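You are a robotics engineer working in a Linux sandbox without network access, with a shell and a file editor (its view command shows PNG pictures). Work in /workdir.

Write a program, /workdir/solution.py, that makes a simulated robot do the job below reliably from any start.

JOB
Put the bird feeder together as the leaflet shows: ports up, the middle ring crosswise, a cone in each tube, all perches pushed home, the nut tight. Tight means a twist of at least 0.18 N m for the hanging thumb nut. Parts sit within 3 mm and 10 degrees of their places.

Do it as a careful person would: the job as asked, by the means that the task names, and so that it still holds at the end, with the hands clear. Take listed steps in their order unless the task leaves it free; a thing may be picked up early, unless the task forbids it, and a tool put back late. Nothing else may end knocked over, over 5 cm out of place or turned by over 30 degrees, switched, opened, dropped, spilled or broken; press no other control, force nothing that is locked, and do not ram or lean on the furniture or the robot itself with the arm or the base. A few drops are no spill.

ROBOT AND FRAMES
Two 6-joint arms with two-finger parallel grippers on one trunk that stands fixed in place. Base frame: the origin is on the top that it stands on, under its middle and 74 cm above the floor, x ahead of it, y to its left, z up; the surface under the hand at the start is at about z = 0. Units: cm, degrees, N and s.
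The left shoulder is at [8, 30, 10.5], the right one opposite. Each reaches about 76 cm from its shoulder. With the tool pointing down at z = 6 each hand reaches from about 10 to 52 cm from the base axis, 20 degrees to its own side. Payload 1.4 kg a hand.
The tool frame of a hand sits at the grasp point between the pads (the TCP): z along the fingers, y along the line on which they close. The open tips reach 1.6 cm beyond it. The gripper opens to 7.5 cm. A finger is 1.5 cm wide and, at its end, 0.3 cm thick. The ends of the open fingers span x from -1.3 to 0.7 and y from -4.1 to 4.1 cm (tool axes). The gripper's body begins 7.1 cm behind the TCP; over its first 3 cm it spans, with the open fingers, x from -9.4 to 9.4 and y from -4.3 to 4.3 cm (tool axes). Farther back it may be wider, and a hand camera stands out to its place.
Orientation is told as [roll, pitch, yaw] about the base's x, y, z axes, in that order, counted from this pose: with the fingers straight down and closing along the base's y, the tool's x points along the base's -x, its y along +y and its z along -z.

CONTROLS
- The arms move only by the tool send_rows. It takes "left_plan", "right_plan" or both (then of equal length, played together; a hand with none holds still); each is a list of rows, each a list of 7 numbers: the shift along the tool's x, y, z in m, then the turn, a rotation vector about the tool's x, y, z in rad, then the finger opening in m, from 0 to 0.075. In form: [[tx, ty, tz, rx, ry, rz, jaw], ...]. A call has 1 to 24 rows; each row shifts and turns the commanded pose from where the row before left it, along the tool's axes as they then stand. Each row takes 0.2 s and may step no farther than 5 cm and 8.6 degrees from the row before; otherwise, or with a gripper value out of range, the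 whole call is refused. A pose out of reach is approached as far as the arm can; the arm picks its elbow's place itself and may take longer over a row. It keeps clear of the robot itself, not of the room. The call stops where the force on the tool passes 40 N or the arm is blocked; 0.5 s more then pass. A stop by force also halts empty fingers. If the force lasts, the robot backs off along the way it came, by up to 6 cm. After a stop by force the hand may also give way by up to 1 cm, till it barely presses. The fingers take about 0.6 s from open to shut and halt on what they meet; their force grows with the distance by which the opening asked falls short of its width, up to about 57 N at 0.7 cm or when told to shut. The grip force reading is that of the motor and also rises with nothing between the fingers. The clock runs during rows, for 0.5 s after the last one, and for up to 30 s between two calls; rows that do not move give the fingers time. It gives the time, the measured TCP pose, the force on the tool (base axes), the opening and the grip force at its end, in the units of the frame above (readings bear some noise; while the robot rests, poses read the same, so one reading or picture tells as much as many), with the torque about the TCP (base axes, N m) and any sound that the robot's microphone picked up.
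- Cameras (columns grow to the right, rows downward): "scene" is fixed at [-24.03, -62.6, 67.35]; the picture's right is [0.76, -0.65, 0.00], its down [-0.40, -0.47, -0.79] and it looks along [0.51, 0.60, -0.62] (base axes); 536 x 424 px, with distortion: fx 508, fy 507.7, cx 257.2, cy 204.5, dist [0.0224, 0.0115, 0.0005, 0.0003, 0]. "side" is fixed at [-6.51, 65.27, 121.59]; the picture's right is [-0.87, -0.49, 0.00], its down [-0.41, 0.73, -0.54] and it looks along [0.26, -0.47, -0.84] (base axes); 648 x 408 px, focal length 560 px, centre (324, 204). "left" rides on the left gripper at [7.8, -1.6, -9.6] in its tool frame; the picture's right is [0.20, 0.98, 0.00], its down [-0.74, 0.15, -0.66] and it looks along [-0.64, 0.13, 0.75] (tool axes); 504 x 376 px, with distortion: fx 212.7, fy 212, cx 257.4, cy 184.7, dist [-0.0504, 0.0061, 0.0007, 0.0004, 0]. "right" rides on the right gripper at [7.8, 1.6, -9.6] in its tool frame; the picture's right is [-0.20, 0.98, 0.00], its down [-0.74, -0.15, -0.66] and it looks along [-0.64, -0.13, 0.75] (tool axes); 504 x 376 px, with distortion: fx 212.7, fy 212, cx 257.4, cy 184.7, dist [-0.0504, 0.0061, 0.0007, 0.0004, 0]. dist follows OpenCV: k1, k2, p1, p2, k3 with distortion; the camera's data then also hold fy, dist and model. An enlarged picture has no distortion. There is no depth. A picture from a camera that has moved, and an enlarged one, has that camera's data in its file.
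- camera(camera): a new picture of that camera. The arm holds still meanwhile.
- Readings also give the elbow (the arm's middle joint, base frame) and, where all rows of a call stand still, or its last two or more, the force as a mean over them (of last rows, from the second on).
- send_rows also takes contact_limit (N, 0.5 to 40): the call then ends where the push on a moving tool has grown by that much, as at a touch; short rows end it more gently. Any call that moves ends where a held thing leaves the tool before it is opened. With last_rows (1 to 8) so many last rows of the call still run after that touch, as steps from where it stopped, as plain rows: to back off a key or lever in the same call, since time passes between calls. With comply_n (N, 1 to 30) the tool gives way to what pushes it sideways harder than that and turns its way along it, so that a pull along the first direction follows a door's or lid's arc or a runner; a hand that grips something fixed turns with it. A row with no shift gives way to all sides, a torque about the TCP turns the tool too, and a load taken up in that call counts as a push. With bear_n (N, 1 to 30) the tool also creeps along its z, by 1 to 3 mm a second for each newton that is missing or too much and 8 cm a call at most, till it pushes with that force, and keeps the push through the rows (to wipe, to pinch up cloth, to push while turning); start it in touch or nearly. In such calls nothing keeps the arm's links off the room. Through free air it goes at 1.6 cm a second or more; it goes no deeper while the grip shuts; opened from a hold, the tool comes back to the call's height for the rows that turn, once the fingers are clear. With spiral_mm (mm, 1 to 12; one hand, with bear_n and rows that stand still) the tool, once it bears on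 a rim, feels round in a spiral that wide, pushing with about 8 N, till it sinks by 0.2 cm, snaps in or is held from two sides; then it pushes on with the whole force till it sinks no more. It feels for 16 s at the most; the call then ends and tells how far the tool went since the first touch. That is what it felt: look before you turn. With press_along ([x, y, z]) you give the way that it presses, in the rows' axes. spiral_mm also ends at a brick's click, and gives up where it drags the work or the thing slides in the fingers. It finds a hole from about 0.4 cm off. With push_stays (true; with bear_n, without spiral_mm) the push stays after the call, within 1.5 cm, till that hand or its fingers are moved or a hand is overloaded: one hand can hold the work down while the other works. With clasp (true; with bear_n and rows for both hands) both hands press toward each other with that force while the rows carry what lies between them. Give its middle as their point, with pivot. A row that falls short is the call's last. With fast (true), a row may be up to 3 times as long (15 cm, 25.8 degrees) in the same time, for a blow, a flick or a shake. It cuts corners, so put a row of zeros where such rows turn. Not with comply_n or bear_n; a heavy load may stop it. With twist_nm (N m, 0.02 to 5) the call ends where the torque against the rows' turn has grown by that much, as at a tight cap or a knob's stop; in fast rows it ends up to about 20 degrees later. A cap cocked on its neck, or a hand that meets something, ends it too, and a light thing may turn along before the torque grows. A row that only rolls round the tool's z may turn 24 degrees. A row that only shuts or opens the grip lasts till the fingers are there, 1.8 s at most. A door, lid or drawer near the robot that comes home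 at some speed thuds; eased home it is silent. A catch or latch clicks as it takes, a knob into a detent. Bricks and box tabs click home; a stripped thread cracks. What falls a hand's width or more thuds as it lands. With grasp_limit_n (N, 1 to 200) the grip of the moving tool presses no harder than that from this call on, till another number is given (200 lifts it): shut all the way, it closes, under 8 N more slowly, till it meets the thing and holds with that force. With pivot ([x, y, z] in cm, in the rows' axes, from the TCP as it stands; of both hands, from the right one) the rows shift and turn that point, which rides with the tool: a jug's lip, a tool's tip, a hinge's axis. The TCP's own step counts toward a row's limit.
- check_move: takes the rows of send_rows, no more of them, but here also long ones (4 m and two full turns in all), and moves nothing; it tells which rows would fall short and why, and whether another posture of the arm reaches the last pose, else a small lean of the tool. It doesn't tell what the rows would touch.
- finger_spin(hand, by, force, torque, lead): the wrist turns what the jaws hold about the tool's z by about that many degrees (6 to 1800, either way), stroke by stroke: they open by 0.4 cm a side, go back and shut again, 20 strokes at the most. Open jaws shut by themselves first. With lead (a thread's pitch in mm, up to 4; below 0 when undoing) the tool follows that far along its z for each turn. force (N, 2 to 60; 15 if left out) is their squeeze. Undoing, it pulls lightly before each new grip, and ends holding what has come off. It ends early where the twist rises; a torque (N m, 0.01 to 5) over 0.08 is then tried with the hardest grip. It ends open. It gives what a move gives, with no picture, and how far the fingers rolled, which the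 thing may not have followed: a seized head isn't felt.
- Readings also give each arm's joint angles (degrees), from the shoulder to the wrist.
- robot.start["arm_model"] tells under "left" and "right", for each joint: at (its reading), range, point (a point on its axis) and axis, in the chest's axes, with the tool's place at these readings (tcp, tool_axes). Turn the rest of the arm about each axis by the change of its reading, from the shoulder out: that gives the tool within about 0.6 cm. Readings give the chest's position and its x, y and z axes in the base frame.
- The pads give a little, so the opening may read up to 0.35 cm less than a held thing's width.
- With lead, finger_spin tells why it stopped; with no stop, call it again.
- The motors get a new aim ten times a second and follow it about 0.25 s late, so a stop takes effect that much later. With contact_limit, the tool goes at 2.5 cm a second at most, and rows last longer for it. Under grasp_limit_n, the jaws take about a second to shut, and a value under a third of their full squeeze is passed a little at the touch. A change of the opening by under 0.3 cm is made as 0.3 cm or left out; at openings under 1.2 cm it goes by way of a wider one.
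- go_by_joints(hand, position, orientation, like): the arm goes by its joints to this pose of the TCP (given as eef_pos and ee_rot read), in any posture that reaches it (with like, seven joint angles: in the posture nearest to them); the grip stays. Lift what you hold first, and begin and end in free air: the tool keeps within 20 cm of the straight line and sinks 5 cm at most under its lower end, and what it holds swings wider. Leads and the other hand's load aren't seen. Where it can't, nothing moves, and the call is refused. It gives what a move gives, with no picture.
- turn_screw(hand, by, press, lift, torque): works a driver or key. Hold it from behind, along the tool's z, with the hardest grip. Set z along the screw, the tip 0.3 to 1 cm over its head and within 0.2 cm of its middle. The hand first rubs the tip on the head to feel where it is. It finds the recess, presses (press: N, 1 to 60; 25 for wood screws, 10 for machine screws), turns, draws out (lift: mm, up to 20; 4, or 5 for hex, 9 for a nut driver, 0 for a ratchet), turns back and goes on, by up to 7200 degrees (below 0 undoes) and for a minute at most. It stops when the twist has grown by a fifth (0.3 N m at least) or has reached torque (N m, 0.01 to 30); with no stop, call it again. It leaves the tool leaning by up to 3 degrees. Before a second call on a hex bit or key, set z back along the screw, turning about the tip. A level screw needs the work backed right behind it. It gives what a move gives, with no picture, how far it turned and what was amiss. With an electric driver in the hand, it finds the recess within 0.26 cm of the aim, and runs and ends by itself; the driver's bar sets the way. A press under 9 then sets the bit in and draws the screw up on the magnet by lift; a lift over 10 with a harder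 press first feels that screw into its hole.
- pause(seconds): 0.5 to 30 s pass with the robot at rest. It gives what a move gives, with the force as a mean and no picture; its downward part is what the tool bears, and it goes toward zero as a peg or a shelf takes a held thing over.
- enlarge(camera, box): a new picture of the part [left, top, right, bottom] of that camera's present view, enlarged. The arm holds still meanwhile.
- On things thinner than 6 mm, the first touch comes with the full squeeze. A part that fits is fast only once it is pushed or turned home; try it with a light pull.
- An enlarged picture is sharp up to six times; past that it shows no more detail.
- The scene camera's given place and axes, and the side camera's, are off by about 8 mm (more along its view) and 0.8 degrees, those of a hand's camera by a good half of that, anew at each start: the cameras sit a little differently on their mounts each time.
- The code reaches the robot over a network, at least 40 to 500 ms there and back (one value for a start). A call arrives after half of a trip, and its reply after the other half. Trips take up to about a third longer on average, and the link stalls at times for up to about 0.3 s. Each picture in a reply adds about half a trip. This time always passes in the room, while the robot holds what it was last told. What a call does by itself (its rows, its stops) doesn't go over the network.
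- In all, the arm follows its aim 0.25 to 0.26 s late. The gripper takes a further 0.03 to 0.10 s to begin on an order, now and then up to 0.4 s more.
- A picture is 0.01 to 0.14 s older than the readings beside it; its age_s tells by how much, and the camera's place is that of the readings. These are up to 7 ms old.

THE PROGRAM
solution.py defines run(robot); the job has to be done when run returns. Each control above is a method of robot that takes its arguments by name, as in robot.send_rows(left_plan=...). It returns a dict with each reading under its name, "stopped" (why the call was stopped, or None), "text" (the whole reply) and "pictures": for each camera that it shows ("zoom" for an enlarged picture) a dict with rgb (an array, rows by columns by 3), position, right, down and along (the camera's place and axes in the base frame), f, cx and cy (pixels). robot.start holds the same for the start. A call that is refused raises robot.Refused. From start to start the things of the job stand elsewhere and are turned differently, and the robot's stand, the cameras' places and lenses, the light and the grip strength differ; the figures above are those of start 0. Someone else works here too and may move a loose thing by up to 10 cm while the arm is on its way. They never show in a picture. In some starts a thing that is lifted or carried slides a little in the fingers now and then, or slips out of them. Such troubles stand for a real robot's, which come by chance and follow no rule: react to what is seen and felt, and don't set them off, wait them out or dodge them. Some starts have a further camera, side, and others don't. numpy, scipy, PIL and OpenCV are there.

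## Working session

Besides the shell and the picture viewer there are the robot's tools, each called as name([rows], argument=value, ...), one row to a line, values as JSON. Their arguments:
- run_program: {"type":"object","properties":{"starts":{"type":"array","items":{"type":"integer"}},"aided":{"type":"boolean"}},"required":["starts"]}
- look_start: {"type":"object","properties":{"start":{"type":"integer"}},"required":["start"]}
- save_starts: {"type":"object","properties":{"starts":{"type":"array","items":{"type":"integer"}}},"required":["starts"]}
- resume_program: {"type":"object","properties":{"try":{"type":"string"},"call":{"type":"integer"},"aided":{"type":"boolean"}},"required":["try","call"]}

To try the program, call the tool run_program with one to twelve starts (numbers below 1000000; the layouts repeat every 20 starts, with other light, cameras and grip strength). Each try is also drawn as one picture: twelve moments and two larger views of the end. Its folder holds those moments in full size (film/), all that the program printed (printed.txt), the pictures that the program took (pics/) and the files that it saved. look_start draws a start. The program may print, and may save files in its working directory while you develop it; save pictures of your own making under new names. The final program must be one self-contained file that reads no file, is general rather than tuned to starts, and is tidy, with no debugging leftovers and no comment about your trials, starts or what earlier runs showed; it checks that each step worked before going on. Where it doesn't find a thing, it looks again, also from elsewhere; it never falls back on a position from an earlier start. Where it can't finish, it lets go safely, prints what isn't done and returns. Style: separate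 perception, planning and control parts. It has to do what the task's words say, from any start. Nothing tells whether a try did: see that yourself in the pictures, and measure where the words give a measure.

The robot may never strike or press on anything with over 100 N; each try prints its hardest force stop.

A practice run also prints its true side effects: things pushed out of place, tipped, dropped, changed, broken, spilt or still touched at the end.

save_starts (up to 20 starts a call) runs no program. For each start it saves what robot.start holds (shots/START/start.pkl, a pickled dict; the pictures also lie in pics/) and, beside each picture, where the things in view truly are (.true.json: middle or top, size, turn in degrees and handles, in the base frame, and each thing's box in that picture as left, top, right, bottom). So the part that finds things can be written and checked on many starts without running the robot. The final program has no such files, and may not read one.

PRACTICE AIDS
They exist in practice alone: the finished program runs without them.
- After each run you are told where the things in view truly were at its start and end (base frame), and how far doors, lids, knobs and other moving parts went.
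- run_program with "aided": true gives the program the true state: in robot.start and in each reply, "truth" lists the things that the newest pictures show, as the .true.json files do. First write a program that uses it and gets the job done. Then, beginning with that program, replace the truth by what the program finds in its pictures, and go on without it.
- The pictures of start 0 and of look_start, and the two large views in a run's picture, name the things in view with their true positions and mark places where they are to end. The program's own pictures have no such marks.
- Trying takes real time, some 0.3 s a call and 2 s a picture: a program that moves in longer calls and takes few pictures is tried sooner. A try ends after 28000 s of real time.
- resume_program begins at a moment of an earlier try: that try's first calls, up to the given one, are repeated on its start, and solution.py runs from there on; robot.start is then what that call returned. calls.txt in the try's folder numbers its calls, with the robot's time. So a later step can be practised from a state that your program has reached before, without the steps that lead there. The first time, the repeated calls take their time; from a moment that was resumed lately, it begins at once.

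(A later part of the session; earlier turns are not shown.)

```bash
cd /workdir; cat src/60_arm.py src/55_plan.py
```

```text
# ======================================================================================
# Control: the arms
# ======================================================================================

MAX_ROWS = 24
FRICTION_LAG = np.radians([0.1, 0.1, 0.07, 0.25, 0.28, 0.3])
NO_PUSH = np.zeros(3), np.eye(4)
PACE = np.array([40, 40, 35, 30, 25, 25])                       # cm of way that a radian counts for


def eased(count):
    """Fractions of a move that start and end gently."""
    t = np.arange(1, count + 1) / count
    return t if count < 4 else 0.5 * t + 0.25 * (1 - np.cos(np.pi * t))


def take_picture(robot, camera, box):
    """A camera's view, or that box of it enlarged."""
    reply = robot.camera(camera=camera) if box is None else robot.enlarge(camera=camera, box=box)
    DEV.last = reply  # DEV
    return View(reply["pictures"][camera if box is None else "zoom"])


def play(paths, rest=0, **options):
    """Leads each arm through its true joint angles, then rests; tells if a wanted touch ended it."""
    aims = {arm: arm.aims_for(path, 3 if options.get("fast") else 1) for arm, path in paths.items()}
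    count = max(map(len, aims.values())) - 1 + rest
    aims = {arm: poses + poses[-1:] * (count + 1 - len(poses)) for arm, poses in aims.items()}
    lead = next(iter(aims))
    for first in range(0, count, MAX_ROWS):
        legs = {arm: poses[first:first + MAX_ROWS + 1] for arm, poses in aims.items()}
        plans = {arm.name + "_plan": arm.rows_for(leg) for arm, leg in legs.items()}
        try:
            reply = lead.robot.send_rows(**plans, **options)
        except lead.robot.Refused as refusal:
            for arm in legs:
                arm.q_goal = arm.q
            raise Trouble(f"a move was refused: {refusal}") from refusal
        lead.read(reply)
        lead.partner.read(reply)
        stop = reply["stopped"] or ("out of reach" if "out of reach" in reply["text"] else None)
        for arm, leg in legs.items():
            arm.aim = leg[-1]
            if reply["stopped"] or f"{arm.name} hand out of reach" in reply["text"]:
                arm.halted(leg, reply["text"])
        DEV.move(lead, plans, options, reply)  # DEV
        if stop and "twist_nm" in options and ("torque" in stop or "twist" in stop):
            return True
        for arm in (lead, lead.partner):
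            if stop and f"({arm.name} hand): the held thing left" in stop and arm.jaw < OPEN:
                arm.set_jaw(OPEN)
        if stop:
            raise Trouble(f"the {lead.name} arm was stopped: {stop}")
    return False


class Arm:
    """Moves one arm in true poses, by way of what its motors have to read for them."""

    def __init__(self, robot, name):
        start = robot.start
        self.robot, self.name = robot, name
        self.motors = Chain(start["arm_model"][name], start["chest position"])
        self.chain = copy.copy(self.motors)
        self.offsets = np.zeros(6)
        self.partner = None
        self.read(start)
        self.aim = self.told            # the commanded pose, as the motors tell poses
        self.home = self.q_goal = self.q
        self.lead = np.zeros(6)         # how far the command runs ahead, against friction
        self.push = NO_PUSH             # the force that it exerts, and where on the tool
        self.jaw = OPEN
        self.lens = View(start["pictures"][name])
        self.greys = []                 # the colours in which its camera has shown the fingers
        self.camera = self.mount = inverse(self.told) @ self.lens.pose

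    def read(self, reply):
        angles = Rotation.from_euler("xyz", reply[self.name + "_ee_rot"], degrees=True)
        self.told = make_pose(angles.as_matrix(), reply[self.name + "_eef_pos"]) @ FINGERS_DOWN
        self.q_told = np.radians(reply[self.name + "_joint angles"])[JOINTS]
        self.q_told = self.joints_for(self.told)
        self.width = reply[self.name + "_gripper_width"]
        self.force = np.array(reply.get(self.name + "_mean force", reply[self.name + "_force"]))
        self.torque = np.array(reply[self.name + "_wrist_torque"])

    def joints_for(self, told):
        q = self.motors.solve(told, self.q_told)
        return self.q_told if q is None else q

    def true_joints(self, q_told):
        return q_told + self.offsets + self.motors.sag(q_told)

    def told_for(self, q):
        return self.motors.forward(q - self.offsets - self.motors.sag(q - self.offsets))

    @property
    def q(self):
        return self.true_joints(self.q_told)

    @property
    def place(self):
        return self.chain.forward(self.q)

    @property
    def goal(self):
        return self.chain.forward(self.q_goal)

    @property
    def calibrated(self):
        return self.offsets.any()

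    @property
    def foot(self):
        return self.chain.points[0]

    @property
    def opening(self):
        return max(self.width, self.jaw)

    @property
    def lag(self):
        """How far something keeps the hand from its goal."""
        return self.place[:3, 3] - self.goal[:3, 3]

    def grips(self, part):
        return self.jaw == 0 and -0.45 < self.width - part.kind.width < 0.35

    def adopt(self, offsets, camera, foot):
        """Takes on a calibration."""
        self.q_goal = self.q_goal + offsets - self.offsets
        self.offsets, self.camera = offsets, camera
        self.chain = copy.copy(self.motors)
        self.chain.low, self.chain.high = self.motors.low + offsets, self.motors.high + offsets
        self.chain.move(shift(foot))

    def prospect(self, tool, opening=OPEN):
        """The view, without a picture of its own, that the camera would have from that pose."""
        view = copy.copy(self.lens)
        view.pose, view.blinds = tool @ self.camera, hand_shapes(tool, opening)
        return view

    def look(self, points=None):
        """A picture of the hand's camera, enlarged to frame the points if there are any."""
        view = take_picture(self.robot, self.name, None if points is None else self.prospect(self.place).frame(points))
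        view.q, view.hand, view.width = self.q_told, self.name, self.width
        self.locate(view)
        view.blinds += hand_shapes(self.partner.place, self.partner.width)
        if points is None:
            self.greys.append(view.finger_colour)
        view.gain = FINGER_GREY / np.median(self.greys, axis=0)
        DEV.view(self, view, DEV.last)  # DEV
        return view

    def locate(self, view):
        tool = self.chain.forward(self.true_joints(view.q))
        view.pose, view.blinds = tool @ self.camera, hand_shapes(tool, view.width)

    def aims_for(self, path, stride):
        """The commanded poses, from the present one on, that lead through the joint angles."""
        aims, before, (force, rider) = [self.aim], self.q, self.push
        for q in path:
            share = np.clip((q - before) / np.radians(0.1), -1, 1)
            self.lead = self.lead * (1 - np.abs(share)) + FRICTION_LAG * share
            self.q_goal = before = q
            q = np.clip(q + self.lead + self.chain.strain(q, force, rider), self.chain.low + 0.02, self.chain.high - 0.02)
            step = difference(self.told_for(q), aims[-1])
            pieces = int(max(norm(step[:3]) / 4.8, norm(step[3:]) / np.radians(8.3)) / stride) + 1
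            aims += [nudged(aims[-1], step * (k + 1) / pieces) for k in range(pieces)]
        return aims

    def rows_for(self, aims):
        steps = [inverse(a) @ b for a, b in zip(aims, aims[1:])]
        return [np.r_[step[:3, 3] / 100, rotation_vector(step[:3, :3]), self.jaw / 100].round(9).tolist()
                for step in steps]

    def halted(self, leg, text):
        """Finds the commanded pose again after a stop on the way through these aims."""
        self.aim, self.q_goal = self.told, self.q
        self.lead, self.push = np.zeros(6), NO_PUSH
        if "on the row's line" in text:
            line = [nudged(a, t * difference(b, a)) for a, b in zip(leg, leg[1:])
                    for t in np.linspace(0, 1, 20)]
            self.aim = min(line, key=lambda aim: norm(difference(aim, self.told) / doubt(1, 10)))

    def sweep(self, waypoints, speed=22, rest=1):
        """Goes by the joints through the waypoints, at about that many cm a second."""
        path, q = [], self.q_goal
        for goal in waypoints:
            way = np.abs((goal - q) * PACE).max()
            path += [q + (goal - q) * t for t in eased(int(way / (0.2 * speed)) + 1)]
            q = goal
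        return play({self: path}, rest)

    def path_through(self, poses):
        q, path = self.q_goal, []
        for pose in poses:
            solved = self.chain.solve(pose, q)
            q = q if solved is None else solved
            path.append(q)
        return path

    def line(self, goal, speed=8, rest=0, **options):
        """Goes straight to a pose, at about that many cm a second."""
        start, step = self.goal, difference(goal, self.goal)
        count = int(max(norm(step[:3]), 20 * norm(step[3:])) / (0.2 * speed)) + 1
        return play({self: self.path_through(nudged(start, step * t) for t in eased(count))}, rest, **options)

    def swing(self, spot, degrees, speed=35, **options):
        """Goes round the vertical through the spot, at about that many degrees a second."""
        start = shift(-spot) @ self.goal
        poses = [shift(spot) @ turn(Z, degrees * t) @ start for t in eased(int(abs(degrees) / (0.2 * speed)) + 1)]
        return play({self: self.path_through(poses)}, **options)

    def anchor(self):
        """In free air the hand rests near its commanded pose; takes that up anew, and says so, if it doesn't."""
        astray = norm(difference(self.aim, self.told) / doubt(1.5, 3)) > 1
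        if astray:
            print("   ASTRAY", DEV.calls, self.name, difference(self.aim, self.told) / doubt(1, 1))  # DEV
            self.aim, self.q_goal, self.lead = self.told, self.q, np.zeros(6)
        return astray

    def trim(self):
        """After a move through free air: learns from how far the arm has ended off its goal."""
        miss = difference(self.told, self.told_for(self.q_goal))
        if self.anchor():
            return np.inf
        self.aim = nudged(self.aim, miss * np.repeat([0.4, 0.2], 3))
        return norm(miss[:3])

    def settle(self, goal, within=0.15, tries=3):
        """Goes straight to a pose in free air, and again while it ends too far off."""
        free = self.force[2]
        for _ in range(tries):
            self.line(goal, 6)
            if self.force[2] > free + 13 and self.lag[2] > 0.35:
                raise Trouble(f"the {self.name} hand has come down on something")
            if self.trim() < within:
                break

    def touch_down(self, goal):
        """Comes down to a pose in small steps, or till something bears the hand."""
        self.line(shift(0.8 * Z) @ goal, 5)
        free = self.force[2]
        for height in (0.5, 0.25, 0.05, -0.1):
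            self.line(shift(height * Z) @ goal)
            print("   down", height, round(self.force[2] - free, 1), self.lag)  # DEV
            if self.force[2] > free + 6:
                break

    @contextmanager
    def backing_out(self):
        """Takes the hand straight back to where it is now if there is trouble."""
        start = self.goal
        try:
            yield
        except Trouble:
            self.push = self.partner.push = NO_PUSH
            with suppress(Trouble):
                self.line(start, 4)
            raise

    def exert(self, force, point):
        """From the next move on, the hand pushes with that force at that point."""
        self.push = force, shift(transform(inverse(self.goal), point))

    def strength(self, way, point):
        """The most force that it can exert that way at the point, as its command may lead only so far."""
        strain = self.chain.strain(self.q_goal, way, shift(transform(inverse(self.goal), point)))
        lead = difference(self.chain.forward(self.q_goal + strain), self.goal)
        return min(10.5 / norm(lead[:3]), np.radians(22.5) / norm(lead[3:]))

    def bear_down(self, forces, point):
        """Presses down at the point with one of the forces after the other."""
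        for force in forces:
            self.exert(-force * Z, point)
            play({self: [self.q_goal]})

    def set_jaw(self, opening, **options):
        self.jaw = min(OPEN, opening)
        return play({self: []}, 1, **options)


# ======================================================================================
# Planning: where to look from, how to grasp, where to work
# ======================================================================================

SIGHT = np.array([1.8, 0, 3.0])         # the camera has a free view through this point of the tool
HOVER = shift(4.5 * Z)
CHANCE = np.random.default_rng(0)


def climb(merit, low, high, draws=1000, steps=120):
    """The values in these bounds with the highest merit found; None if none has any."""
    starts = CHANCE.uniform(low, high, (draws, len(low)))
    peaks = []
    for best, values in sorted(((merit(values), values) for values in starts), key=lambda peak: -peak[0])[:4]:
        for size in np.geomspace(0.06, 0.01, steps):
            step = np.clip(values + CHANCE.normal(0, size * np.subtract(high, low)), low, high)
            best, values = max((best, values), (merit(step), step), key=lambda peak: peak[0])
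        peaks.append((best, values))
    best, values = max(peaks, key=lambda peak: peak[0])
    print("   climb", merit.__qualname__.split(".")[0], np.array([peak[0] for peak in peaks]), values.round())  # DEV
    return values if best > 0 else None


def aimed(arm, target, aside, tilt, lean, roll, distance):
    """A pose of the hand from which its camera looks at the target."""
    eye = arm.camera[:3, 3]
    return (hand_pose(target, heading(target - arm.foot) + aside, tilt) @ turn(X, lean) @ turn(Z, roll)
            @ shift(-eye - distance * unit(SIGHT - eye)))


def detail(view, points):
    """From 0 to 1, how well a view shows each of these points of the table."""
    rays = view.eye - points
    free = read_pixels(view.free, view.project(points)[None])[0] * (-rays @ view.pose[:3, 2] > 1)
    return free * np.minimum(1, np.maximum(unit(rays)[:, 2], points[:, 2] > 8) * 900 / np.sum(rays ** 2, 1))


def survey_postures(space, points, count, tilts=(-25, 30), clearance=3.5):
    """Postures whose views between them show the points several times over."""
    arm, options = space.arm, []
    for _ in range(6000):
        tool = aimed(arm, CHANCE.choice(points), *CHANCE.uniform((-180, tilts[0], -30, 0, 23), (180, tilts[1], 30, 0, 34)))
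        if len(options) < 10 * count + 20 and space.comfort(tool, clearance=clearance) > 0.45:
            options.append((arm.chain.reach(tool), detail(arm.prospect(tool), points)))
    wanted, chosen = np.ones(len(points)), []
    while options and len(chosen) < count:
        q, shown = options.pop(np.argmax([wanted @ shown for _, shown in options]))
        wanted *= 1 - 0.5 * shown
        chosen.append(q)
    return chosen


def tour(start, postures):
    """The postures in an order that keeps the way short."""
    order, left = [start], list(postures)
    while left:
        order.append(left.pop(np.argmin([travel(order[-1], q) for q in left])))
    return order[1:]


def grasp_at(point, azimuth, tilt):
    """The hand with its finger tips either side of the point."""
    return hand_pose(point, azimuth, tilt) @ shift((-np.clip(tilt / 75, -0.5, 0.56), 0, -1.58))


def grasp_of(kind, azimuth, tilt, foot=(0, 0, 0)):
    """The hand that holds such a part upright with its foot there."""
    return grasp_at(foot + kind.grip * Z + kind.bite * direction(azimuth), azimuth, tilt)


def opening_for(kind):
    return min(OPEN, kind.width + 1.8)


def crossing(scene, arm, spot):
    """By how many degrees the arm has to swing past the base to get there."""
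    inward = -np.sign(arm.foot[1])
    return max(0, inward * (heading(spot - arm.foot) - heading(scene.base.middle - arm.foot)))


def ease_of(space, tool, opening):
    """How comfortable it is to come down to a pose from above."""
    ease = space.comfort(tool, opening, 0.2)
    ease = ease and min(ease, *(space.comfort(shift(height * Z) @ tool, opening, 0.2)
                                for height in (1.5, 3, HOVER[2, 3])))
    return ease / (1 + crossing(space.scene, space.arm, tool[:3, 3]) / 20)


def meeting(scene, ring, perch, side):
    """Poses of the ring and of the perch in its socket's mouth that suit both arms."""
    arms = holder, pusher = ring.carrier, perch.carrier
    spaces = [Space(arm, scene, partner=[]) for arm in arms]
    mouth = socket_pose(side, 0)
    across = heading((inverse(ring.pose @ mouth))[:3, 1]) - heading(inverse(perch.pose)[:3, 2])

    def poses(values):
        *spot, aside, tilt, roll, twist = values
        place = hand_pose(spot, heading(spot - holder.foot) + aside, tilt) @ turn(Z, roll) @ ring.pose
        return place, mouth @ turn(Z, across + twist)

    def merit(values):
        place, seat = poses(values)
        tools = [place @ inverse(ring.pose)] + [place @ seat @ shift(out * Z) @ inverse(perch.pose) for out in (-1.8, 4)]
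        postures, ease = [], 1
        for arm, tool in zip((holder, pusher, pusher), tools):
            postures.append(arm.chain.reach(tool, -20))
            if postures[-1] is None:
                return -9
            ease = min(ease, arm.chain.ease(postures[-1]) / 26)
        if ease < 0.3:
            return ease - 5
        gap = arms_gap(holder, *postures[:2])
        room = min(spaces[0].clearance(postures[0]), spaces[1].clearance(postures[1]),
                   spaces[1].clearance(postures[2]) + 1)
        if min(gap - 0.8, room - 1.5) < 0:
            return min(gap - 0.8, room - 1.5) / 5
        off_base = norm(((place @ seat)[:3, 3] - scene.base.middle)[:2])
        return (ease + min(gap / 2, 1) + room / FAR + 0.3 * min(off_base / 14, 1) - 2.3
                - 0.004 * sum(crossing(scene, arm, values[:3]) for arm in arms)
                - 0.01 * values[2] - 0.5 * np.sin(np.radians(values[6])) ** 2)

    for draws in (2500, 5000, 10000):
        values = climb(merit, (12, -28, 6, -80, 0, -150, -90), (48, 28, 35, 80, 90, 150, 270), draws)
        if values is not None:
            return poses(values)
    raise Trouble("no room to bring a perch to its ring")


def lookout(space, points, distances, liking=lambda eye: 1, blinds=()):
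    """A posture from which the camera sees all the points, the present one if that will do."""
    arm = space.arm

    def worth(tool):
        q, view = arm.chain.reach(tool), arm.prospect(tool)
        if q is None:
            return -9
        seen = view.shows(view.project(points), 15) & unhidden(points, view, [*view.blinds, *blinds])
        lack = np.mean(~seen) + max(0, 1 - space.clearance(q, OPEN) / 2.5) + max(0, 1 - arm.chain.ease(q) / 8)
        return liking(view.eye) - 0.3 - (1 + 3 * lack if lack else 0)

    def pose(values):
        return aimed(arm, points.mean(0) + values[:3], *values[3:])

    if worth(arm.goal) > 0.5 and norm(arm.prospect(arm.goal).eye - points.mean(0)) < distances[1] + 3:
        return arm.q_goal
    values = climb(lambda values: worth(pose(values)), (-8, -8, -10, -90, 0, -25, -40, distances[0]),
                   (8, 8, 10, 90, 85, 25, 40, distances[1]), 400, 60)
    return None if values is None else arm.chain.reach(pose(values))


def sidestep(space):
    """A posture near the present one that is well clear of everything."""
    arm = space.arm

    def merit(change):
        q = arm.q_goal + change
        spare = min(space.clearance(q) - 3, (arm.chain.ease(q) - 5) / 5, 1)
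        return spare + (1 - travel(arm.q_goal, q) / 60 if spare > 0 else 0)

    change = climb(merit, [-0.8] * 6, [0.8] * 6, 150, 40)
    return arm.home if change is None else arm.q_goal + change


def top_grasps(part):
    """(liking, pose of the hand) for taking a part from above."""
    axis = part.place[:3, 2]
    if part.kind is PERCH:
        under = 0.5 if part.middle[2] > 1.5 else 0.25
        return [(1 - (abs(tilt + 12) + abs(lean)) / 100, shift(part.middle) @ turn(axis, lean)
                 @ grasp_at(end * axis - under * Z, heading(end * axis), tilt))
                for end in (0.2, -0.2) for tilt in (0, -10, -20) for lean in range(-30, 31, 10)]
    foot, yaw = part.place[:3, 3], heading(part.place[:3, 0])
    if abs(axis[2]) < 0.9:
        return [(1 - (abs(tilt) + abs(lean)) / 100, shift(part.middle) @ turn(axis, lean)
                 @ grasp_at(0.3 * axis - 0.5 * Z, heading(end * axis), tilt))
                for end in (1, -1) for tilt in (0, 15, -15) for lean in range(-30, 31, 15)]
    if part.kind in RINGS:
        return [(1 - (abs(tilt) + abs(aside)) / 100, grasp_at(foot + 0.5 * Z, yaw + side + aside, tilt))
                for side in (0, 180) for aside in range(-45, 46, 15) for tilt in range(-30, 21, 10)]
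    return [(1 - abs(tilt) / 150, grasp_at(foot + part.kind.grip * Z, azimuth, tilt))
            for azimuth in range(0, 360, 15) for tilt in range(-30, 31, 15)]


def threading_ways(scene, kind, seat):
    """(ease, arm, grasp, yaw of the part) for bringing a part down the rod to that pose."""
    foot, ways = scene.base.place[:3, 3], []
    for arm in scene.arms:
        space = Space(arm, scene, without=[scene.held_by(arm), scene.base], partner=[])
        for tilt, azimuth in itertools.product(kind.tilts, range(-120, 121, 6)):
            ease = min(space.comfort(grasp_of(kind, azimuth, tilt, foot + height * Z), OPEN, 0.6)
                       for height in np.linspace(seat[2, 3], ROD_TOP + 2.5, 4))
            aside = wrapped(azimuth - heading(seat[:3, 0]), 180) if kind.period > 1 else 0
            if ease and abs(aside) < 58:
                ease *= 1 - (abs(aside) + abs(wrapped(azimuth - heading(foot - arm.foot)))) / 400
                ways.append((ease, arm, grasp_of(kind, aside, tilt), azimuth - aside))
    if not ways:
        raise Trouble(f"no hand can bring the {kind.name} down the rod")
    return sorted(ways, key=lambda way: -way[0])


def stroke_range(scene, arm, tilt, heights):
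    """The azimuths, in clockwise order, through which a hand with that tilt can turn the nut."""
    space = Space(arm, scene, without=[scene.held_by(arm)], partner=[])
    spots = transform(scene.base.place, np.outer(heights, Z))

    def free(azimuth):
        postures = [arm.chain.reach(grasp_of(NUT, azimuth, tilt, spot)) for spot in spots]
        return all(q is not None and arm.chain.ease(q) > 8 and space.clearance(q, 4) > 0.3 for q in postures)

    runs = [list(run) for is_free, run in itertools.groupby(range(150, -151, -3), free) if is_free]
    return max(runs, key=len, default=[0])


def holding(part, spot, yaw):
    """The pose of the hand that holds its part upright at the spot."""
    return shift(spot) @ turn(Z, yaw) @ inverse(part.pose)


def palm_gap(part):
    """How far the edge of the hand's body stays from the axis of the part that it holds."""
    axis = inverse(part.pose)
    return -transform(axis, PALM_EDGE)[:2] @ unit(axis[:2, 2])


def handiest(scene, parts, ways, least):
    """(arm, part, its pose, grasp, yaw on the rod) for taking up one of the parts in one of the ways.

    A part looks the same from several sides, so its pose may be told as turned. None if no way
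    has more than the least ease.
    """
    distinct = {}
    for ease, arm, grasp, yaw in ways:
        distinct.setdefault((arm, grasp.round(3).tobytes()), (ease, arm, grasp, yaw))
    options = []
    for part in parts:
        spaces = {arm: Space(arm, scene, without=[part], partner=[]) for arm in scene.arms}
        for angle in range(0, 360, max(part.kind.period, 10)):
            pose = part.place @ turn(Z, angle)
            options += [(ease * ease_of(spaces[arm], pose @ grasp, opening_for(part.kind)), arm, part, pose, grasp, yaw)
                        for ease, arm, grasp, yaw in distinct.values()]
    best = max(options, key=lambda option: option[0])
    print("   handiest", best[1].name, round(best[0], 2), round(best[-1]))  # DEV
    return best[1:] if best[0] > least else None


def staging_place(scene, part, taker, grasp):
    """Where a held part can be set down so that an arm can take it up with that grasp, or None."""
    giver, opening = part.carrier, opening_for(part.kind)
    spaces = [Space(arm, scene, without=[part], partner=[]) for arm in (giver, taker)]
    corners, outline = np.concatenate(scene.trays), part.kind.points[::5]

    def place(values):
        spot = np.r_[values[:2], 0]
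        azimuth = heading(spot - taker.foot) + values[2]
        return shift(spot + scene.level(spot[None]) * Z) @ turn(Z, azimuth - heading(grasp[:3, 2])) @ part.rest

    def turned(values):
        return place(values) @ turn(Z, values[3] // part.kind.period * part.kind.period)

    def merit(values):
        room = min(3, spaces[0].gap(balls(transform(place(values), outline), 0)).min())
        ease = ease_of(spaces[1], place(values) @ grasp, opening) if room > 1.2 else 0
        return ease and ease * room * ease_of(spaces[0], turned(values) @ inverse(part.pose), opening)

    values = climb(merit, (*corners.min(0) - 3, -60, 0), (*corners.max(0) + 3, 60, 359), 3000, 40)
    return None if values is None else turned(values)


def spare_place(scene, part):
    """Where a held part can be set down out of the way."""
    arm, kind = part.carrier, part.kind
    space, corners = Space(arm, scene, without=[part], partner=[]), np.concatenate(scene.trays)
    lying = make_pose(part.origin[:3, :3], part.rest[:3, 3] * Z)

    def place(values):
        spot = np.r_[values[:2], 0]
        return shift(spot + scene.level(spot[None]) * Z) @ turn(Z, values[2]) @ lying

    def merit(values):
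        room = min(FAR, space.gap(balls(transform(place(values), kind.points[::5]), 0)).min())
        ease = ease_of(space, place(values) @ inverse(part.pose), opening_for(kind)) if room > 1.2 else 0
        return ease * room / (1 + norm(values[:2] - part.middle[:2]) / 50)

    values = climb(merit, (*corners.min(0), 0), (*corners.max(0), 360), 2000, 40)
    if values is None:
        raise Trouble(f"no room to set the {kind.name} down")
    return place(values)
```

```bash
cd /workdir; cat src/40_find.py src/50_space.py
```

```text
# ======================================================================================
# Perception: finding the things
# ======================================================================================

CELL = 0.25
TABLE = np.dstack([*np.mgrid[4:62:CELL, -76:76:CELL], np.zeros((232, 608))])
TEAL = (135, 0.07, 0.45), (212, 0.38, 1)
STANDING = doubt([0.5, 0.5, 0.15], [1, 1, 8])
RESTING = doubt([0.5, 0.5, 0.25], [0.3, 0.3, 6])
UPRIGHT = doubt([0.5, 0.5, 0.25], 0.3)
IN_HAND = doubt([0.3, 0.1, 0.3], [3, 6, 5])
PITCHES = (0, -3, 3, -6, 6, -9, 9, -13, 13)


def coloured(view, colour):
    """1 for each pixel of that colour, else 0."""
    return np.float32(cv2.inRange(view.hsv, *map(np.float32, colour)) > 0)


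def colour_map(views, colour, height):
    """For each cell of the table, the share of the views that show the colour at that height."""
    cells, votes, weights = TABLE + height * Z, 0, 0
    for view in views:
        pixels, rays = view.project(cells), view.eye - cells
        weight = read_pixels(view.free, pixels) * (-rays @ view.pose[:3, 2] > 1)
        weight *= np.maximum(rays[..., 2], 0) / norm(rays, axis=2) ** 3 * view.focal[0] ** 2
        votes, weights = votes + weight * read_pixels(coloured(view, colour), pixels), weights + weight
    return np.float32(votes / (weights + 2))


def spot_dish(views):
    """Roughly where the base stands, by its wide green dish; None if no view shows it."""
    window = round(1.4 * DISH_RADIUS / CELL)
    share = cv2.blur(colour_map(views, BASE.colour, 1.2), (window, window))
    share[(TABLE[..., 0] < 12) | (TABLE[..., 0] > 52) | (np.abs(TABLE[..., 1]) > 45)] = 0
    print("dish", share.max())  # DEV
    return TABLE.reshape(-1, 3)[share.argmax()] if share.max() > 0.45 else None


def find_trays(views):
    """The corners of each tray, anticlockwise."""
    teal = np.uint8(colour_map(views, TEAL, TRAY_RIM - 0.2) > 0.5)
    teal = cv2.morphologyEx(teal, cv2.MORPH_CLOSE, np.ones((3, 3)))
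    trays = []
    for outline in cv2.findContours(teal.T.copy(), cv2.RETR_EXTERNAL, cv2.CHAIN_APPROX_SIMPLE)[0]:
        if cv2.contourArea(outline) * CELL ** 2 > 300:
            trays.append(TABLE[0, 0, :2] + CELL * cv2.boxPoints(cv2.minAreaRect(outline)))
    return trays


def colour_spots(kind, views):
    """Places where something of the kind's colour and size lies, the likeliest first."""
    share = colour_map(views, kind.colour, TRAY_FLOOR + transform(kind.rests[0], kind.middle)[2])
    wider = round((2 * kind.radius + 1.5) / CELL)
    share = cv2.morphologyEx(share, cv2.MORPH_TOPHAT, np.ones((wider, wider)))
    share = cv2.GaussianBlur(share, (0, 0), 0.5 * kind.span / CELL)
    peaks = (share == cv2.dilate(share, np.ones((9, 9)))) & (share > 0.25 * kind.radius / kind.span)
    return TABLE[peaks][np.argsort(-share[peaks])]


def best_views(views, point, count):
    """The views that show the point in most detail."""
    showing = [view for view in views if unhidden(point[None], view, view.blinds)[0]]
    return sorted(showing, key=lambda view: norm(point - view.eye) / view.focal[0])[:count]


def ways_to_lie(kind, rests, spot):
    return [shift(spot) @ turn(Z, yaw) @ rest for rest in rests
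            for yaw in range(0, kind.period if rest[2, 2] == 1 else 180 if kind in (PERCH, TUBE) else 360, 10)]


def match_near(kind, rests, spot, views, radius):
    """How well the views show such a part lying within radius of the spot, and its pose."""
    step = np.clip(kind.radius / 6, 0.2, 0.3)
    return best_match(kind.shape, ways_to_lie(kind, rests, spot), views, lattice(X, Y, radius, step), 0.6 * step)


def loop_score(pose, views):
    """How well the views show the wire loop on a nut in that pose."""
    whole = NUT.shape.joined(LOOP)
    loop = whole.only(whole.marks[:, 2] > NUT.height + 0.5)
    return best_match(loop, [pose @ turn(Z, roll) for roll in range(0, 180, 10)], views, cube(0.1, 0.1), 0.05)[0]


def find_loose_nut(spot, views):
    """A guess, from close views, at the way in which the nut lies near the spot."""
    matches = [best_match(NUT.shape, [pose], views, slab(1.8, 0.15), 0.1) for pose in ways_to_lie(NUT, NUT.rests, spot)]
    guesses = [Guess(NUT.shape, pose, RESTING) for _, pose in sorted(matches, key=lambda match: -match[0])[:8]]
    for guess in guesses:
        fit([guess], views)
    best = max(guesses, key=lambda guess: guess.support)
    flipped = Guess(NUT.shape, best.pose @ shift(2 * Z) @ turn(X, 180), RESTING)
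    fit([flipped], views)
    print("   resting", [(round(heading(g.pose[:3, 2])) if abs(g.pose[2, 2]) < 0.9 else "up", round(float(g.support), 2), round(float(loop_score(g.pose, views)), 2)) for g in (best, flipped)])  # DEV
    return max(best, flipped, key=lambda guess: guess.support + loop_score(guess.pose, views))


def tint(kind, pose, views):
    """The share of such a part's surface that has its colour in the views."""
    points, shares = transform(pose, kind.shape.sample(300)), [np.zeros(1)]
    for view in views:
        pixels = view.project(points[unhidden(points, view, [*view.blinds, (kind.shape, pose)])])
        if len(pixels):
            shares.append(read_pixels(coloured(view, kind.colour), pixels[None])[0])
    return np.concatenate(shares).mean()


def seek(kind, rests, views, scene, count):
    """Guesses at so many parts of the kind, apart from the known parts, the best first."""
    if kind is TUBE:
        spots, radius = TABLE[::24, ::24].reshape(-1, 3), 3.2
        spots = spots[scene.inside_trays(spots) > (-1 if len(rests) == 1 else -20)]
    else:
        spots, radius = colour_spots(kind, views)[:count + 8], 1
    matches = [match_near(kind, rests, spot, best_views(views, spot + Z, 4), radius)
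               for spot in spots + scene.level(spots)[:, None] * Z if scene.vacant(spot + Z, -radius)]
    found = []
    for _, pose in sorted(matches, key=lambda match: -match[0]):
        middle = transform(pose, kind.middle)
        apart = all(norm(transform(other.pose, kind.middle) - middle) > 1.5 * kind.radius for other in found)
        if len(found) < count + 2 and apart and scene.vacant(middle, 0.5 * kind.radius):
            found.append(Guess(kind.shape, pose, STANDING))
            fit(found[-1:], best_views(views, middle, 5))
    tints = {guess: tint(kind, guess.pose, best_views(views, guess.pose[:3, 3] + Z, 5)) for guess in found}
    found.sort(key=lambda guess: -guess.support - 0.5 * tints[guess])
    print("  seek", kind.name, " ".join("%.2f/%.2f(%.1f %.1f %.2f)" % (g.support, tints[g], *transform(g.pose, kind.middle)) for g in found))  # DEV
    unusual = {guess: abs(guess.pose[2, 2] - kind.rests[0][2, 2]) > 0.5 for guess in found}
    return [guess for guess in found if guess.support > kind.proof + 0.1 * unusual[guess] and tints[guess] > 0.2][:count]


def has_perch(pose, side, views):
    """Whether the views show a perch in that socket of a ring in that pose."""
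    poses = [pose @ turn(Z, yaw) @ socket_pose(side, SOCKET_DEPTH) for yaw in range(-8, 9, 2)]
    score, place = best_match(PERCH_STUB, poses, views, cube(0.2, 0.1), 0.07)
    print("   perch?", round(score, 2), round(tint(PERCH, place, views), 2))  # DEV
    return score > 0.3 and score + tint(PERCH, place, views) > 0.5


def identify(kind, pose, views):
    """The part that was found in that pose: for a ring, with the perches that it has."""
    if kind is not RING:
        return Part(kind, pose)
    sides = [side for side in (180, 0) if has_perch(pose, side, best_views(views, pose[:3, 3] + Z, 5))]
    return Part(RINGS[len(sides)], pose @ turn(Z, 180 * (sides == [0])))


def find_leaflet(spots):
    """Points all over the upright board that most of the high spots lie on; None without one."""
    spots = spots[(spots[:, 2] > 3) & (spots[:, 2] < 35) & (spots[:, 0] > 35) & (spots[:, 0] < 75)]
    chance, best = np.random.default_rng(0), spots[:0]
    for _ in range(300 * (len(spots) > 60)):
        a, b, c = chance.choice(spots, 3, replace=False)
        normal = unit(np.cross(b - a, c - a))
        if abs(normal[0]) > 0.6:
            best = max(best, spots[np.abs((spots - a) @ normal) < 0.7], key=len)
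    if len(best) < 60:
        return None
    normal = np.linalg.svd(best - best.mean(0), full_matrices=False)[2][2]
    across = unit(np.cross(Z, normal))
    up = np.cross(normal, across)
    foot = best.mean(0) - up * best.mean(0)[2] / up[2]
    left, right = np.percentile((best - foot) @ across, [2, 98])
    print("leaflet", len(spots), len(best), foot, up, left, right)  # DEV
    return np.array([foot + a * across + b * up
                     for a in np.arange(left - 6, right + 7, 1.5) for b in np.arange(0, 36, 1.5)])


def find_base(views, lean):
    """The pose of the base, free to lean by about so many degrees."""
    spot = spot_dish(views)
    if spot is not None:
        views = list(dict.fromkeys(best_views(views, spot + Z, 5) + best_views(views, spot + 22 * Z, 4)))
        guess = Guess(BASE.shape, match_near(BASE, BASE.rests, spot, views, 2)[1], doubt(1, [lean, lean, 8]))
        fit([guess], views, 0.4)
        print("  base", guess.pose[:3, 3], round(guess.support, 2))  # DEV
        if guess.support > BASE.proof:
            return guess.pose
    raise Trouble("the hands' views don't show the base")


def table_tilt(scene):
    """The change of frame that brings the parts, as they were seen, to lie on the level table."""
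    middles = np.array([part.middle for part in scene.parts])
    rise = [part.middle[2] - transform(scene.rested(part.kind, part.pose), part.kind.middle)[2]
            for part in scene.parts]
    rows = np.c_[middles[:, :2], np.ones(len(rise))]
    slope = np.linalg.solve(rows.T @ rows + np.diag([10, 10, 0]), rows.T @ rise)
    print("level", np.degrees(slope[:2]), slope[2].round(2), rise - rows @ slope)  # DEV
    return nudged(np.eye(4), np.array([0, 0, -slope[2], -slope[1], slope[0], 0]))


def spins(part, angles):
    """The part's pose, and the same turned about the vertical by these angles where that shows."""
    angles = angles if part.kind.period > 1 or abs(part.place[2, 2]) < 0.9 else ()
    return [shift(part.middle) @ turn(Z, angle) @ shift(-part.middle) @ part.place for angle in (0, *angles)]


def find_lying(part, views):
    """A guess at a part that lies about where it was seen before."""
    _, pose = best_match(part.kind.shape, spins(part, (-10, -5, 5, 10)), views, slab(1.5, 0.12), 0.08, 0.1)
    guess = Guess(part.kind.shape, pose, RESTING)
    fit([guess], views, 0.1)
    print("   lying", part.kind.name, difference(guess.pose, part.place) / doubt(1, 1), "%.2f/%.2f" % (guess.support, tint(part.kind, guess.pose, views)))  # DEV
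    return guess


def find_stack(base, views, radius=1.5, angle=16):
    """A guess at the base with what is on it, shifted and turned by so much at most."""
    shape = base.kind.shape
    guess = Guess(shape, best_match(shape, [base.place], views, slab(radius, 0.14), 0.09, 0.1)[1], UPRIGHT)
    fit([guess], views, 0.12)
    if base.kind is not BASE:
        perches = shape.only((norm(shape.marks[:, :2], axis=1) > 3) & (np.abs(shape.marks[:, 2] - 9) < 7))
        poses = [guess.pose @ turn(Z, yaw) for yaw in sorted(range(-angle, angle + 1), key=abs)]
        guess.pose = best_match(perches, poses, views, lattice(X, Y, 0.1, 0.1), 0.08, 0.15)[1]
        fit([guess], views, 0.08)
    print("   stack", difference(guess.pose, base.place) / doubt(1, 1), "%.2f" % guess.support)  # DEV
    return guess


def pitched(part, pitch):
    """The pose of a held part if it has turned by that angle between the fingers."""
    pivot = part.carrier.place @ shift(FINGER_TIPS)
    return pivot @ turn(Y, pitch) @ inverse(pivot) @ part.place


def held_matches(part, view):
    """(score, pose) for each pitch that a part may have taken in the fingers, by its own hand's view."""
    tool, matches = part.carrier.place, []
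    offsets = lattice(tool[:3, 0], tool[:3, 2], 1.0, 0.1)
    for pitch in PITCHES:
        poses = [pitched(part, pitch) @ turn(Z, spin) for spin in ((0, -4, 4, -8, 8) if part.kind.period > 1 else (0,))]
        score, pose = best_match(part.kind.shape, poses, [view], offsets, 0.07, 0.25)
        matches.append((score * (1 - 0.04 * abs(pitch) ** 0.5), pose))
    return sorted(matches, key=lambda match: -match[0])


def find_held(part, view):
    guess = Guess(part.kind.shape, held_matches(part, view)[0][1], IN_HAND, part.carrier.place[:3, :3])
    fit([guess], [view], 0.1)
    print("   held", part.kind.name, difference(inverse(part.carrier.place) @ guess.pose, part.pose) / doubt(1, 1), "%.2f/%.2f" % (guess.support, tint(part.kind, guess.pose, [view])), part.carrier.width)  # DEV
    return guess


def sight_axes(point, view):
    """Three axes, of which the first runs along the line of sight to the point."""
    return np.linalg.svd((point - view.eye)[None])[2].T


def relate(part, target, own_view, other_view, skew=None, loose=True, height=0.0):
    """Sees a held part and its target, near that height on it, in the views of the two hands.

    The two arms' reckonings differ by a small skew, which may be known from the look before; the target
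    is told in that of the part's arm. A loose part may have slid in the fingers.
    Returns the guesses at both, and the skew.
    """
    shape, offsets = part.kind.shape, cube(1.2, 0.12)
    if target.carrier:
        rough = fine = target.kind.shape
        target_pose = held_matches(target, other_view)[0][1]
    else:
        rough, fine = (target.kind.shape.focused(height, spread) for spread in (3, 1))
        across = unit(np.cross(Z, target.middle - other_view.eye))
        _, target_pose = best_match(rough, [target.place], [other_view], lattice(across, Z / 4, 1.2, 0.1), 0.07, 0.4)
    agreement, options = scan(rough, target_pose, [own_view], -offsets, 0.07, [(shape, part.place)]), []
    agreement -= 0.1 * np.sum(offsets ** 2, 1) if skew is None else 0.5 * np.sum((offsets - skew) ** 2, 1)
    for score, pose in held_matches(part, own_view) if loose else [(0, part.place)]:
        scores = score + agreement + scan(shape, pose, [other_view], offsets, 0.07)
        options.append((scores.max(), offsets[scores.argmax()], pose))
    _, offset, pose = max(options, key=lambda option: option[0])
    other_view.move(shift(-offset))
    guesses = [Guess(shape, pose, doubt([0.2, 0.04, 0.04], [0.5, 1.3, 1.3]) * (1 if loose else 0.3),
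                     sight_axes(pose[:3, 3], own_view)),
               Guess(fine, shift(-offset) @ target_pose, doubt(0.3, 1 if target.carrier else 0.4))]
    fit(guesses, [own_view, other_view], 0.08, [SURE, doubt(0.3, 0.4)])
    print("      relate", offset, round(_, 2), np.array([g.support for g in guesses]), difference(guesses[0].pose, part.place) / doubt(1, 1))  # DEV
    return *guesses, offset


def perch_depth(ring, side, view):
    """How deep a perch is in the ring's socket, by a view from its side; 0 if none is to be seen."""
    whole, poses = ring.kind.shape, [pitched(ring, pitch) for pitch in PITCHES]
    guess = Guess(whole, best_match(whole, poses, [view], cube(1, 0.14), 0.08, 0.1)[1], doubt(0.3, 2))
    fit([guess], [view], 0.1)
    mouth = guess.pose @ socket_pose(side, 0)
    sight = unit(transform(inverse(mouth), view.eye) * (1, 1, 0))
    leans = [mouth @ turn(sight, lean) @ shift(-SOCKET_DEPTH * Z) for lean in np.arange(-7, 7.1, 0.5)]
    asides = np.outer(np.arange(-0.15, 0.16, 0.03), mouth[:3, :3] @ np.cross(sight, Z))
    score, home = best_match(PERCH_STUB, leans, [view], asides, 0.05)
    outs = np.arange(-0.3, 1.3, 0.04)
    ends = sum(scan(shape, home, [view], np.outer(outs, home[:3, 2]), 0.045) for shape in (PERCH_END, PERCH_FLANKS))
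    print("   depth", round(guess.support, 2), round(score, 2), round(SOCKET_DEPTH - outs[ends.argmax()], 2))  # DEV
    return SOCKET_DEPTH - outs[ends.argmax()] if score > 0.33 else 0


def find_threaded(part, base, views):
    """A guess at a part that may be anywhere on the rod above its present pose."""
    for view in views:
        view.move(base.place @ inverse(find_stack(base, [view], angle=0).pose))
    rise = np.arange(-0.3, ROD_TOP - part.place[2, 3], 0.15)
    offsets = (lattice(X, Y, 0.3, 0.15) + rise[:, None, None] * Z).reshape(-1, 3)
    leans = [shift(part.middle) @ turn(direction(azimuth), lean) @ shift(-part.middle) @ part.place
             for azimuth in range(0, 360, 45) for lean in (7, 15)]
    _, pose = best_match(part.kind.shape, spins(part, (-5, 5)) + leans, views, offsets, 0.08, 0.25)
    guesses = [Guess(part.kind.shape, pose, doubt(0.2, 3)), Guess(base.kind.shape, base.place, SURE)]
    fit(guesses, views, 0.1, [doubt(0.2, 0.3)] * len(views))
    e = inverse(part.place) @ guesses[0].pose; print("   seated", e[:3, 3], np.degrees(e[:2, 2]), round(heading(e[:3, 0])), np.array([g.support for g in guesses]))  # DEV
    return guesses[0]


def is_seated(kind, error):
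    """Whether a part that is seen that far off its seat is in its place."""
    return (norm(transform(error, kind.middle)[:2]) < 0.42 and error[2, 3] < kind.rise
            and angle_between(error[:3, 2], Z) < (5 if kind in (TUBE, ROOF) else 8)
            and abs(wrapped(heading(error[:3, 0]), kind.period)) < 30)


def find_screwed_nut(spot, base, views):
    """A guess at the nut on the rod's thread near the spot, and how high it stands over its seat."""
    nut = Guess(NUT.shape, best_match(NUT.shape, [shift(spot)], views, cube(1.2, 0.12), 0.07, 0.1)[1], doubt(0.3, 2))
    top = base.kind.shape.only(np.abs(base.kind.shape.marks[:, 2] - NUT_SEAT + 2) < 2.4)
    foot = make_pose(base.place[:3, :3], nut.pose[:3, 3] - (NUT_SEAT + 0.3) * Z)
    stack = Guess(top, best_match(top, [foot], views, cube(0.9, 0.1) * (0.3, 0.3, 1), 0.07)[1], doubt(0.3, 0.5))
    fit([nut, stack], views, 0.1)
    gap = (inverse(stack.pose) @ nut.pose)[2, 3] - NUT_SEAT
    print("   nut", nut.pose[:3, 3], np.degrees(nut.pose[:2, 2]), round(nut.support, 2), round(stack.support, 2), "gap %.2f" % gap)  # DEV
    return nut, gap


def match_base(base, view, radius, step):
    return best_match(base.kind.shape, [base.place], [view], lattice(X, Y, radius, step), 0.15)


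def base_shift(base, view):
    """Where the view shows the base, if that is plainly not where it was; else None."""
    (near, _), (far, pose) = match_base(base, view, 2, 0.25), match_base(base, view, 12, 0.3)
    DEV.notes.append(("shift", DEV.calls, view.hand, near, far, pose[:3, 3] - base.place[:3, 3]))  # DEV
    return pose if far > 1.3 * near + 0.05 else None


# ======================================================================================
# Planning: free space and paths
# ======================================================================================

def balls(points, radius):
    spheres = np.full((np.size(points) // 3, 4), float(radius))
    spheres[:, :3] = points
    return spheres


def rod_of_balls(start, end, count, radius):
    return balls(start + np.arange(count)[:, None] / (count - 1) * (end - start), radius)


FINGER_BALLS = balls(np.r_[FINGERS[1].marks[::5], FINGERS[1].sample(30)], 0.15)
PALM_BALLS = np.r_[
    balls(np.linspace((-8.9, -3.8, -6.7), (-8.9, 3.8, -6.7), 13), 0.5),
    balls(list(itertools.product((-7.9, -4.4, -0.9), (-2.8, 0, 2.8), [-8.0])), 1.8),
    balls(np.linspace((-4.4, 0, -11), (-4.4, 0, -18), 3), 3.2),
    balls([(-8, 0, -10.5)], 1.8)]
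PLATE = np.array(list(itertools.product((-2, 2), (-9, -6, 6, 9), [-5.8])))


class Body:
    """An arm in one posture, as balls: where it truly is, or where its motors' readings put it."""

    def __init__(self, arm, q, opening=OPEN, told=False):
        links = arm.motors.links(q - arm.offsets) if told else arm.chain.links(q)
        self.tool, (foot, shoulder, elbow, wrist, cross, _), axes = links
        camera = arm.mount[:3, 3]
        finger = FINGER_BALLS + [0, opening / 2, 0, 0]
        gripper = np.vstack([finger, finger * [1, -1, 1, 1], PALM_BALLS, balls(camera, 1.6),
                             balls(camera - (0.4, 0, 1.6), 1.9), rod_of_balls((-1, 0, -11.7), camera, 6, 0.7)])
        gripper[:, :3] = transform(self.tool, gripper[:, :3])
        motor = ((cross - wrist) @ axes[4]) * axes[4]
        self.fingers = gripper[:2 * len(finger)]
        self.hand = np.vstack([self.fingers[::5], gripper[2 * len(finger):], balls(wrist, 5),
                               rod_of_balls(cross + 0.2 * motor, cross + 0.8 * motor, 2, 3.9)])
        self.moving = np.vstack([self.hand, balls(elbow, 6), rod_of_balls(elbow + 3 * Z, wrist, 8, 5)])
        self.upper = np.vstack([balls(foot + PLATE, 3.8 if told else 2), balls([foot - 2 * Z, shoulder - 1.6 * Z], 5.6),
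                                rod_of_balls(shoulder, elbow, 10, 4.6)])
        self.all = np.vstack([self.moving, self.upper])


def gap_between(first, second):
    return (cdist(first[:, :3], second[:, :3]) - first[:, 3:] - second[:, 3]).min()


def arms_gap(arm, q, other_q):
    """How far two arms are apart, in truth and by the readings that the robot itself goes by."""
    return min(gap_between(Body(arm, q, arm.opening, told).all,
                           Body(arm.partner, other_q, arm.partner.opening, told).all) for told in (False, True))


TRUNK_BALLS = np.r_[balls(np.linspace((0, 0, 8), (0, 0, 60), 20), 3), balls((0, 0, 2), 6.5)]
LEVERS = np.array([45, 45, 40, 28, 22, 13])     # about how far a joint moves the hand, per radian
FAR = 5.0


def travel(start, goal):
    return norm((goal - start) * LEVERS)


def screened(points, eye, spheres):
    """Which of the points the balls hide from the eye."""
    rays, centres = points - eye, spheres[:, :3] - eye
    along = np.clip(unit(rays) @ centres.T, 0, norm(rays, axis=1, keepdims=True))
    return np.any(np.sum(centres ** 2, 1) - 2 * along * (unit(rays) @ centres.T) + along ** 2 < spheres[:, 3] ** 2, 1)


class Space:
    """The room that one arm has among the things, and beside the other arm in the given postures."""

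    def __init__(self, arm, scene, without=(), partner=None):
        self.arm, self.scene, other = arm, scene, arm.partner
        parts = [part for part in scene.parts if part not in without]
        carriers = (None, other) if partner is None else (None,)
        things = [scene.fixtures] + [part.points for part in parts if part.carrier in carriers]
        if scene.base in parts and scene.unchecked:
            things.append(transform(scene.base.place, scene.unchecked.points))
        self.things = cKDTree(np.concatenate(things))
        self.robot = [np.concatenate([TRUNK_BALLS] + [Body(other, q, other.opening, told).all
                                                      for q in ([other.q] if partner is None else partner)])
                      for told in (False, True)]
        self.load = np.concatenate([np.zeros((0, 3))] + [transform(part.pose, part.kind.points)
                                                         for part in parts if part.carrier is arm])

    def gap(self, spheres):
        """How far the balls are from all things, up to FAR."""
        return self.things.query(spheres[:, :3], distance_upper_bound=2 * FAR + 1)[0] - spheres[:, 3]

    def clearance(self, q, opening=None):
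        opening = self.arm.opening if opening is None else opening
        body = Body(self.arm, q, opening)
        load = balls(transform(body.tool, self.load[::3]), 0.1)
        own = min(gap_between(np.vstack([body.hand, load]), body.upper),
                  gap_between(np.vstack([body.moving, load]), self.robot[False]))
        if own < FAR + 2:
            told = Body(self.arm, q, opening, True)
            own = min(own + 0.5, gap_between(told.hand, told.upper), gap_between(told.moving, self.robot[True]))
        moving = np.vstack([body.moving, body.fingers, load, body.upper[-6:]])
        floor = moving[:, 2] - moving[:, 3] + 0.3
        floor -= self.scene.level(moving) if floor.min() < FAR else 0
        return min(FAR, own - 0.6, floor.min(), self.gap(moving).min())

    def advance(self, start, goal, needs):
        """The last posture on the straight way to the goal that keeps the clearance needs(q)."""
        way, gone, last = max(travel(start, goal), 1e-6), 0, start
        while last is not goal:
            q = start + (goal - start) * gone / way if gone < way else goal
            spare = self.clearance(q) - needs(q)
            if spare < 0:
                break
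            last, gone = q, gone + 0.6 + 0.8 * spare
        return last

    def route(self, start, goal, margin):
        """Joint waypoints of a free way to the goal, or None. Grows a tree from either end."""
        ends = [(q, self.clearance(q) - 0.3) for q in (start, goal)]

        def needs(q):
            return min(margin, *(gap + 0.04 * margin * travel(end, q) for end, gap in ends))

        if self.advance(start, goal, needs) is goal:
            return [goal]
        chain, trees = self.arm.chain, [[[start]], [[goal]]]
        for attempt in range(700):
            spot = start + (goal - start) * CHANCE.random()
            spot += CHANCE.normal(size=6) * CHANCE.uniform(2, min(8 + attempt / 6, 35)) / LEVERS
            spot, branches = np.clip(spot, chain.low + 0.05, chain.high - 0.05), {}
            for k in (attempt % 2, 1 - attempt % 2):
                branch = min(trees[k], key=lambda way: travel(way[-1], spot))
                end = self.advance(branch[-1], spot, needs)
                branches[k] = branch + [end if end is spot else 0.2 * branch[-1] + 0.8 * end]
                if end is not spot and travel(branch[-1], end) < 1.5:
                    break
                trees[k].append(branches[k])
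                spot = branches[k][-1]
            if len(branches) == 2 and branches[0][-1] is branches[1][-1]:
                return self.shortened(branches[0] + branches[1][-2::-1], needs)[1:]
        return None

    def shortened(self, way, needs):
        """Cuts the corners of a way, and leaves out the waypoints that aren't needed."""
        for _ in range(12 * len(way)):
            if len(way) < 3:
                break
            k = CHANCE.integers(1, len(way) - 1)
            before, after = way[k - 1], way[k + 1]
            inner = CHANCE.dirichlet((1, 4, 1)) @ way[k - 1:k + 2]
            if self.advance(before, after, needs) is after:
                del way[k]
            elif self.advance(inner, after, needs) is after and self.advance(inner, before, needs) is before:
                way[k] = inner
        return way

    def comfort(self, tool, opening=None, clearance=0.0):
        """From 0 to 1, how far a pose is from joint limits and from touching; 0 if it won't do."""
        q = self.arm.chain.reach(tool)
        if q is None:
            return 0
        room = self.clearance(q, opening) - clearance
        return 0 if room < 0 else min(0.4 + 0.5 * room, 1) * np.clip(0.3 + self.arm.chain.ease(q) / 25, 0.1, 1)
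```

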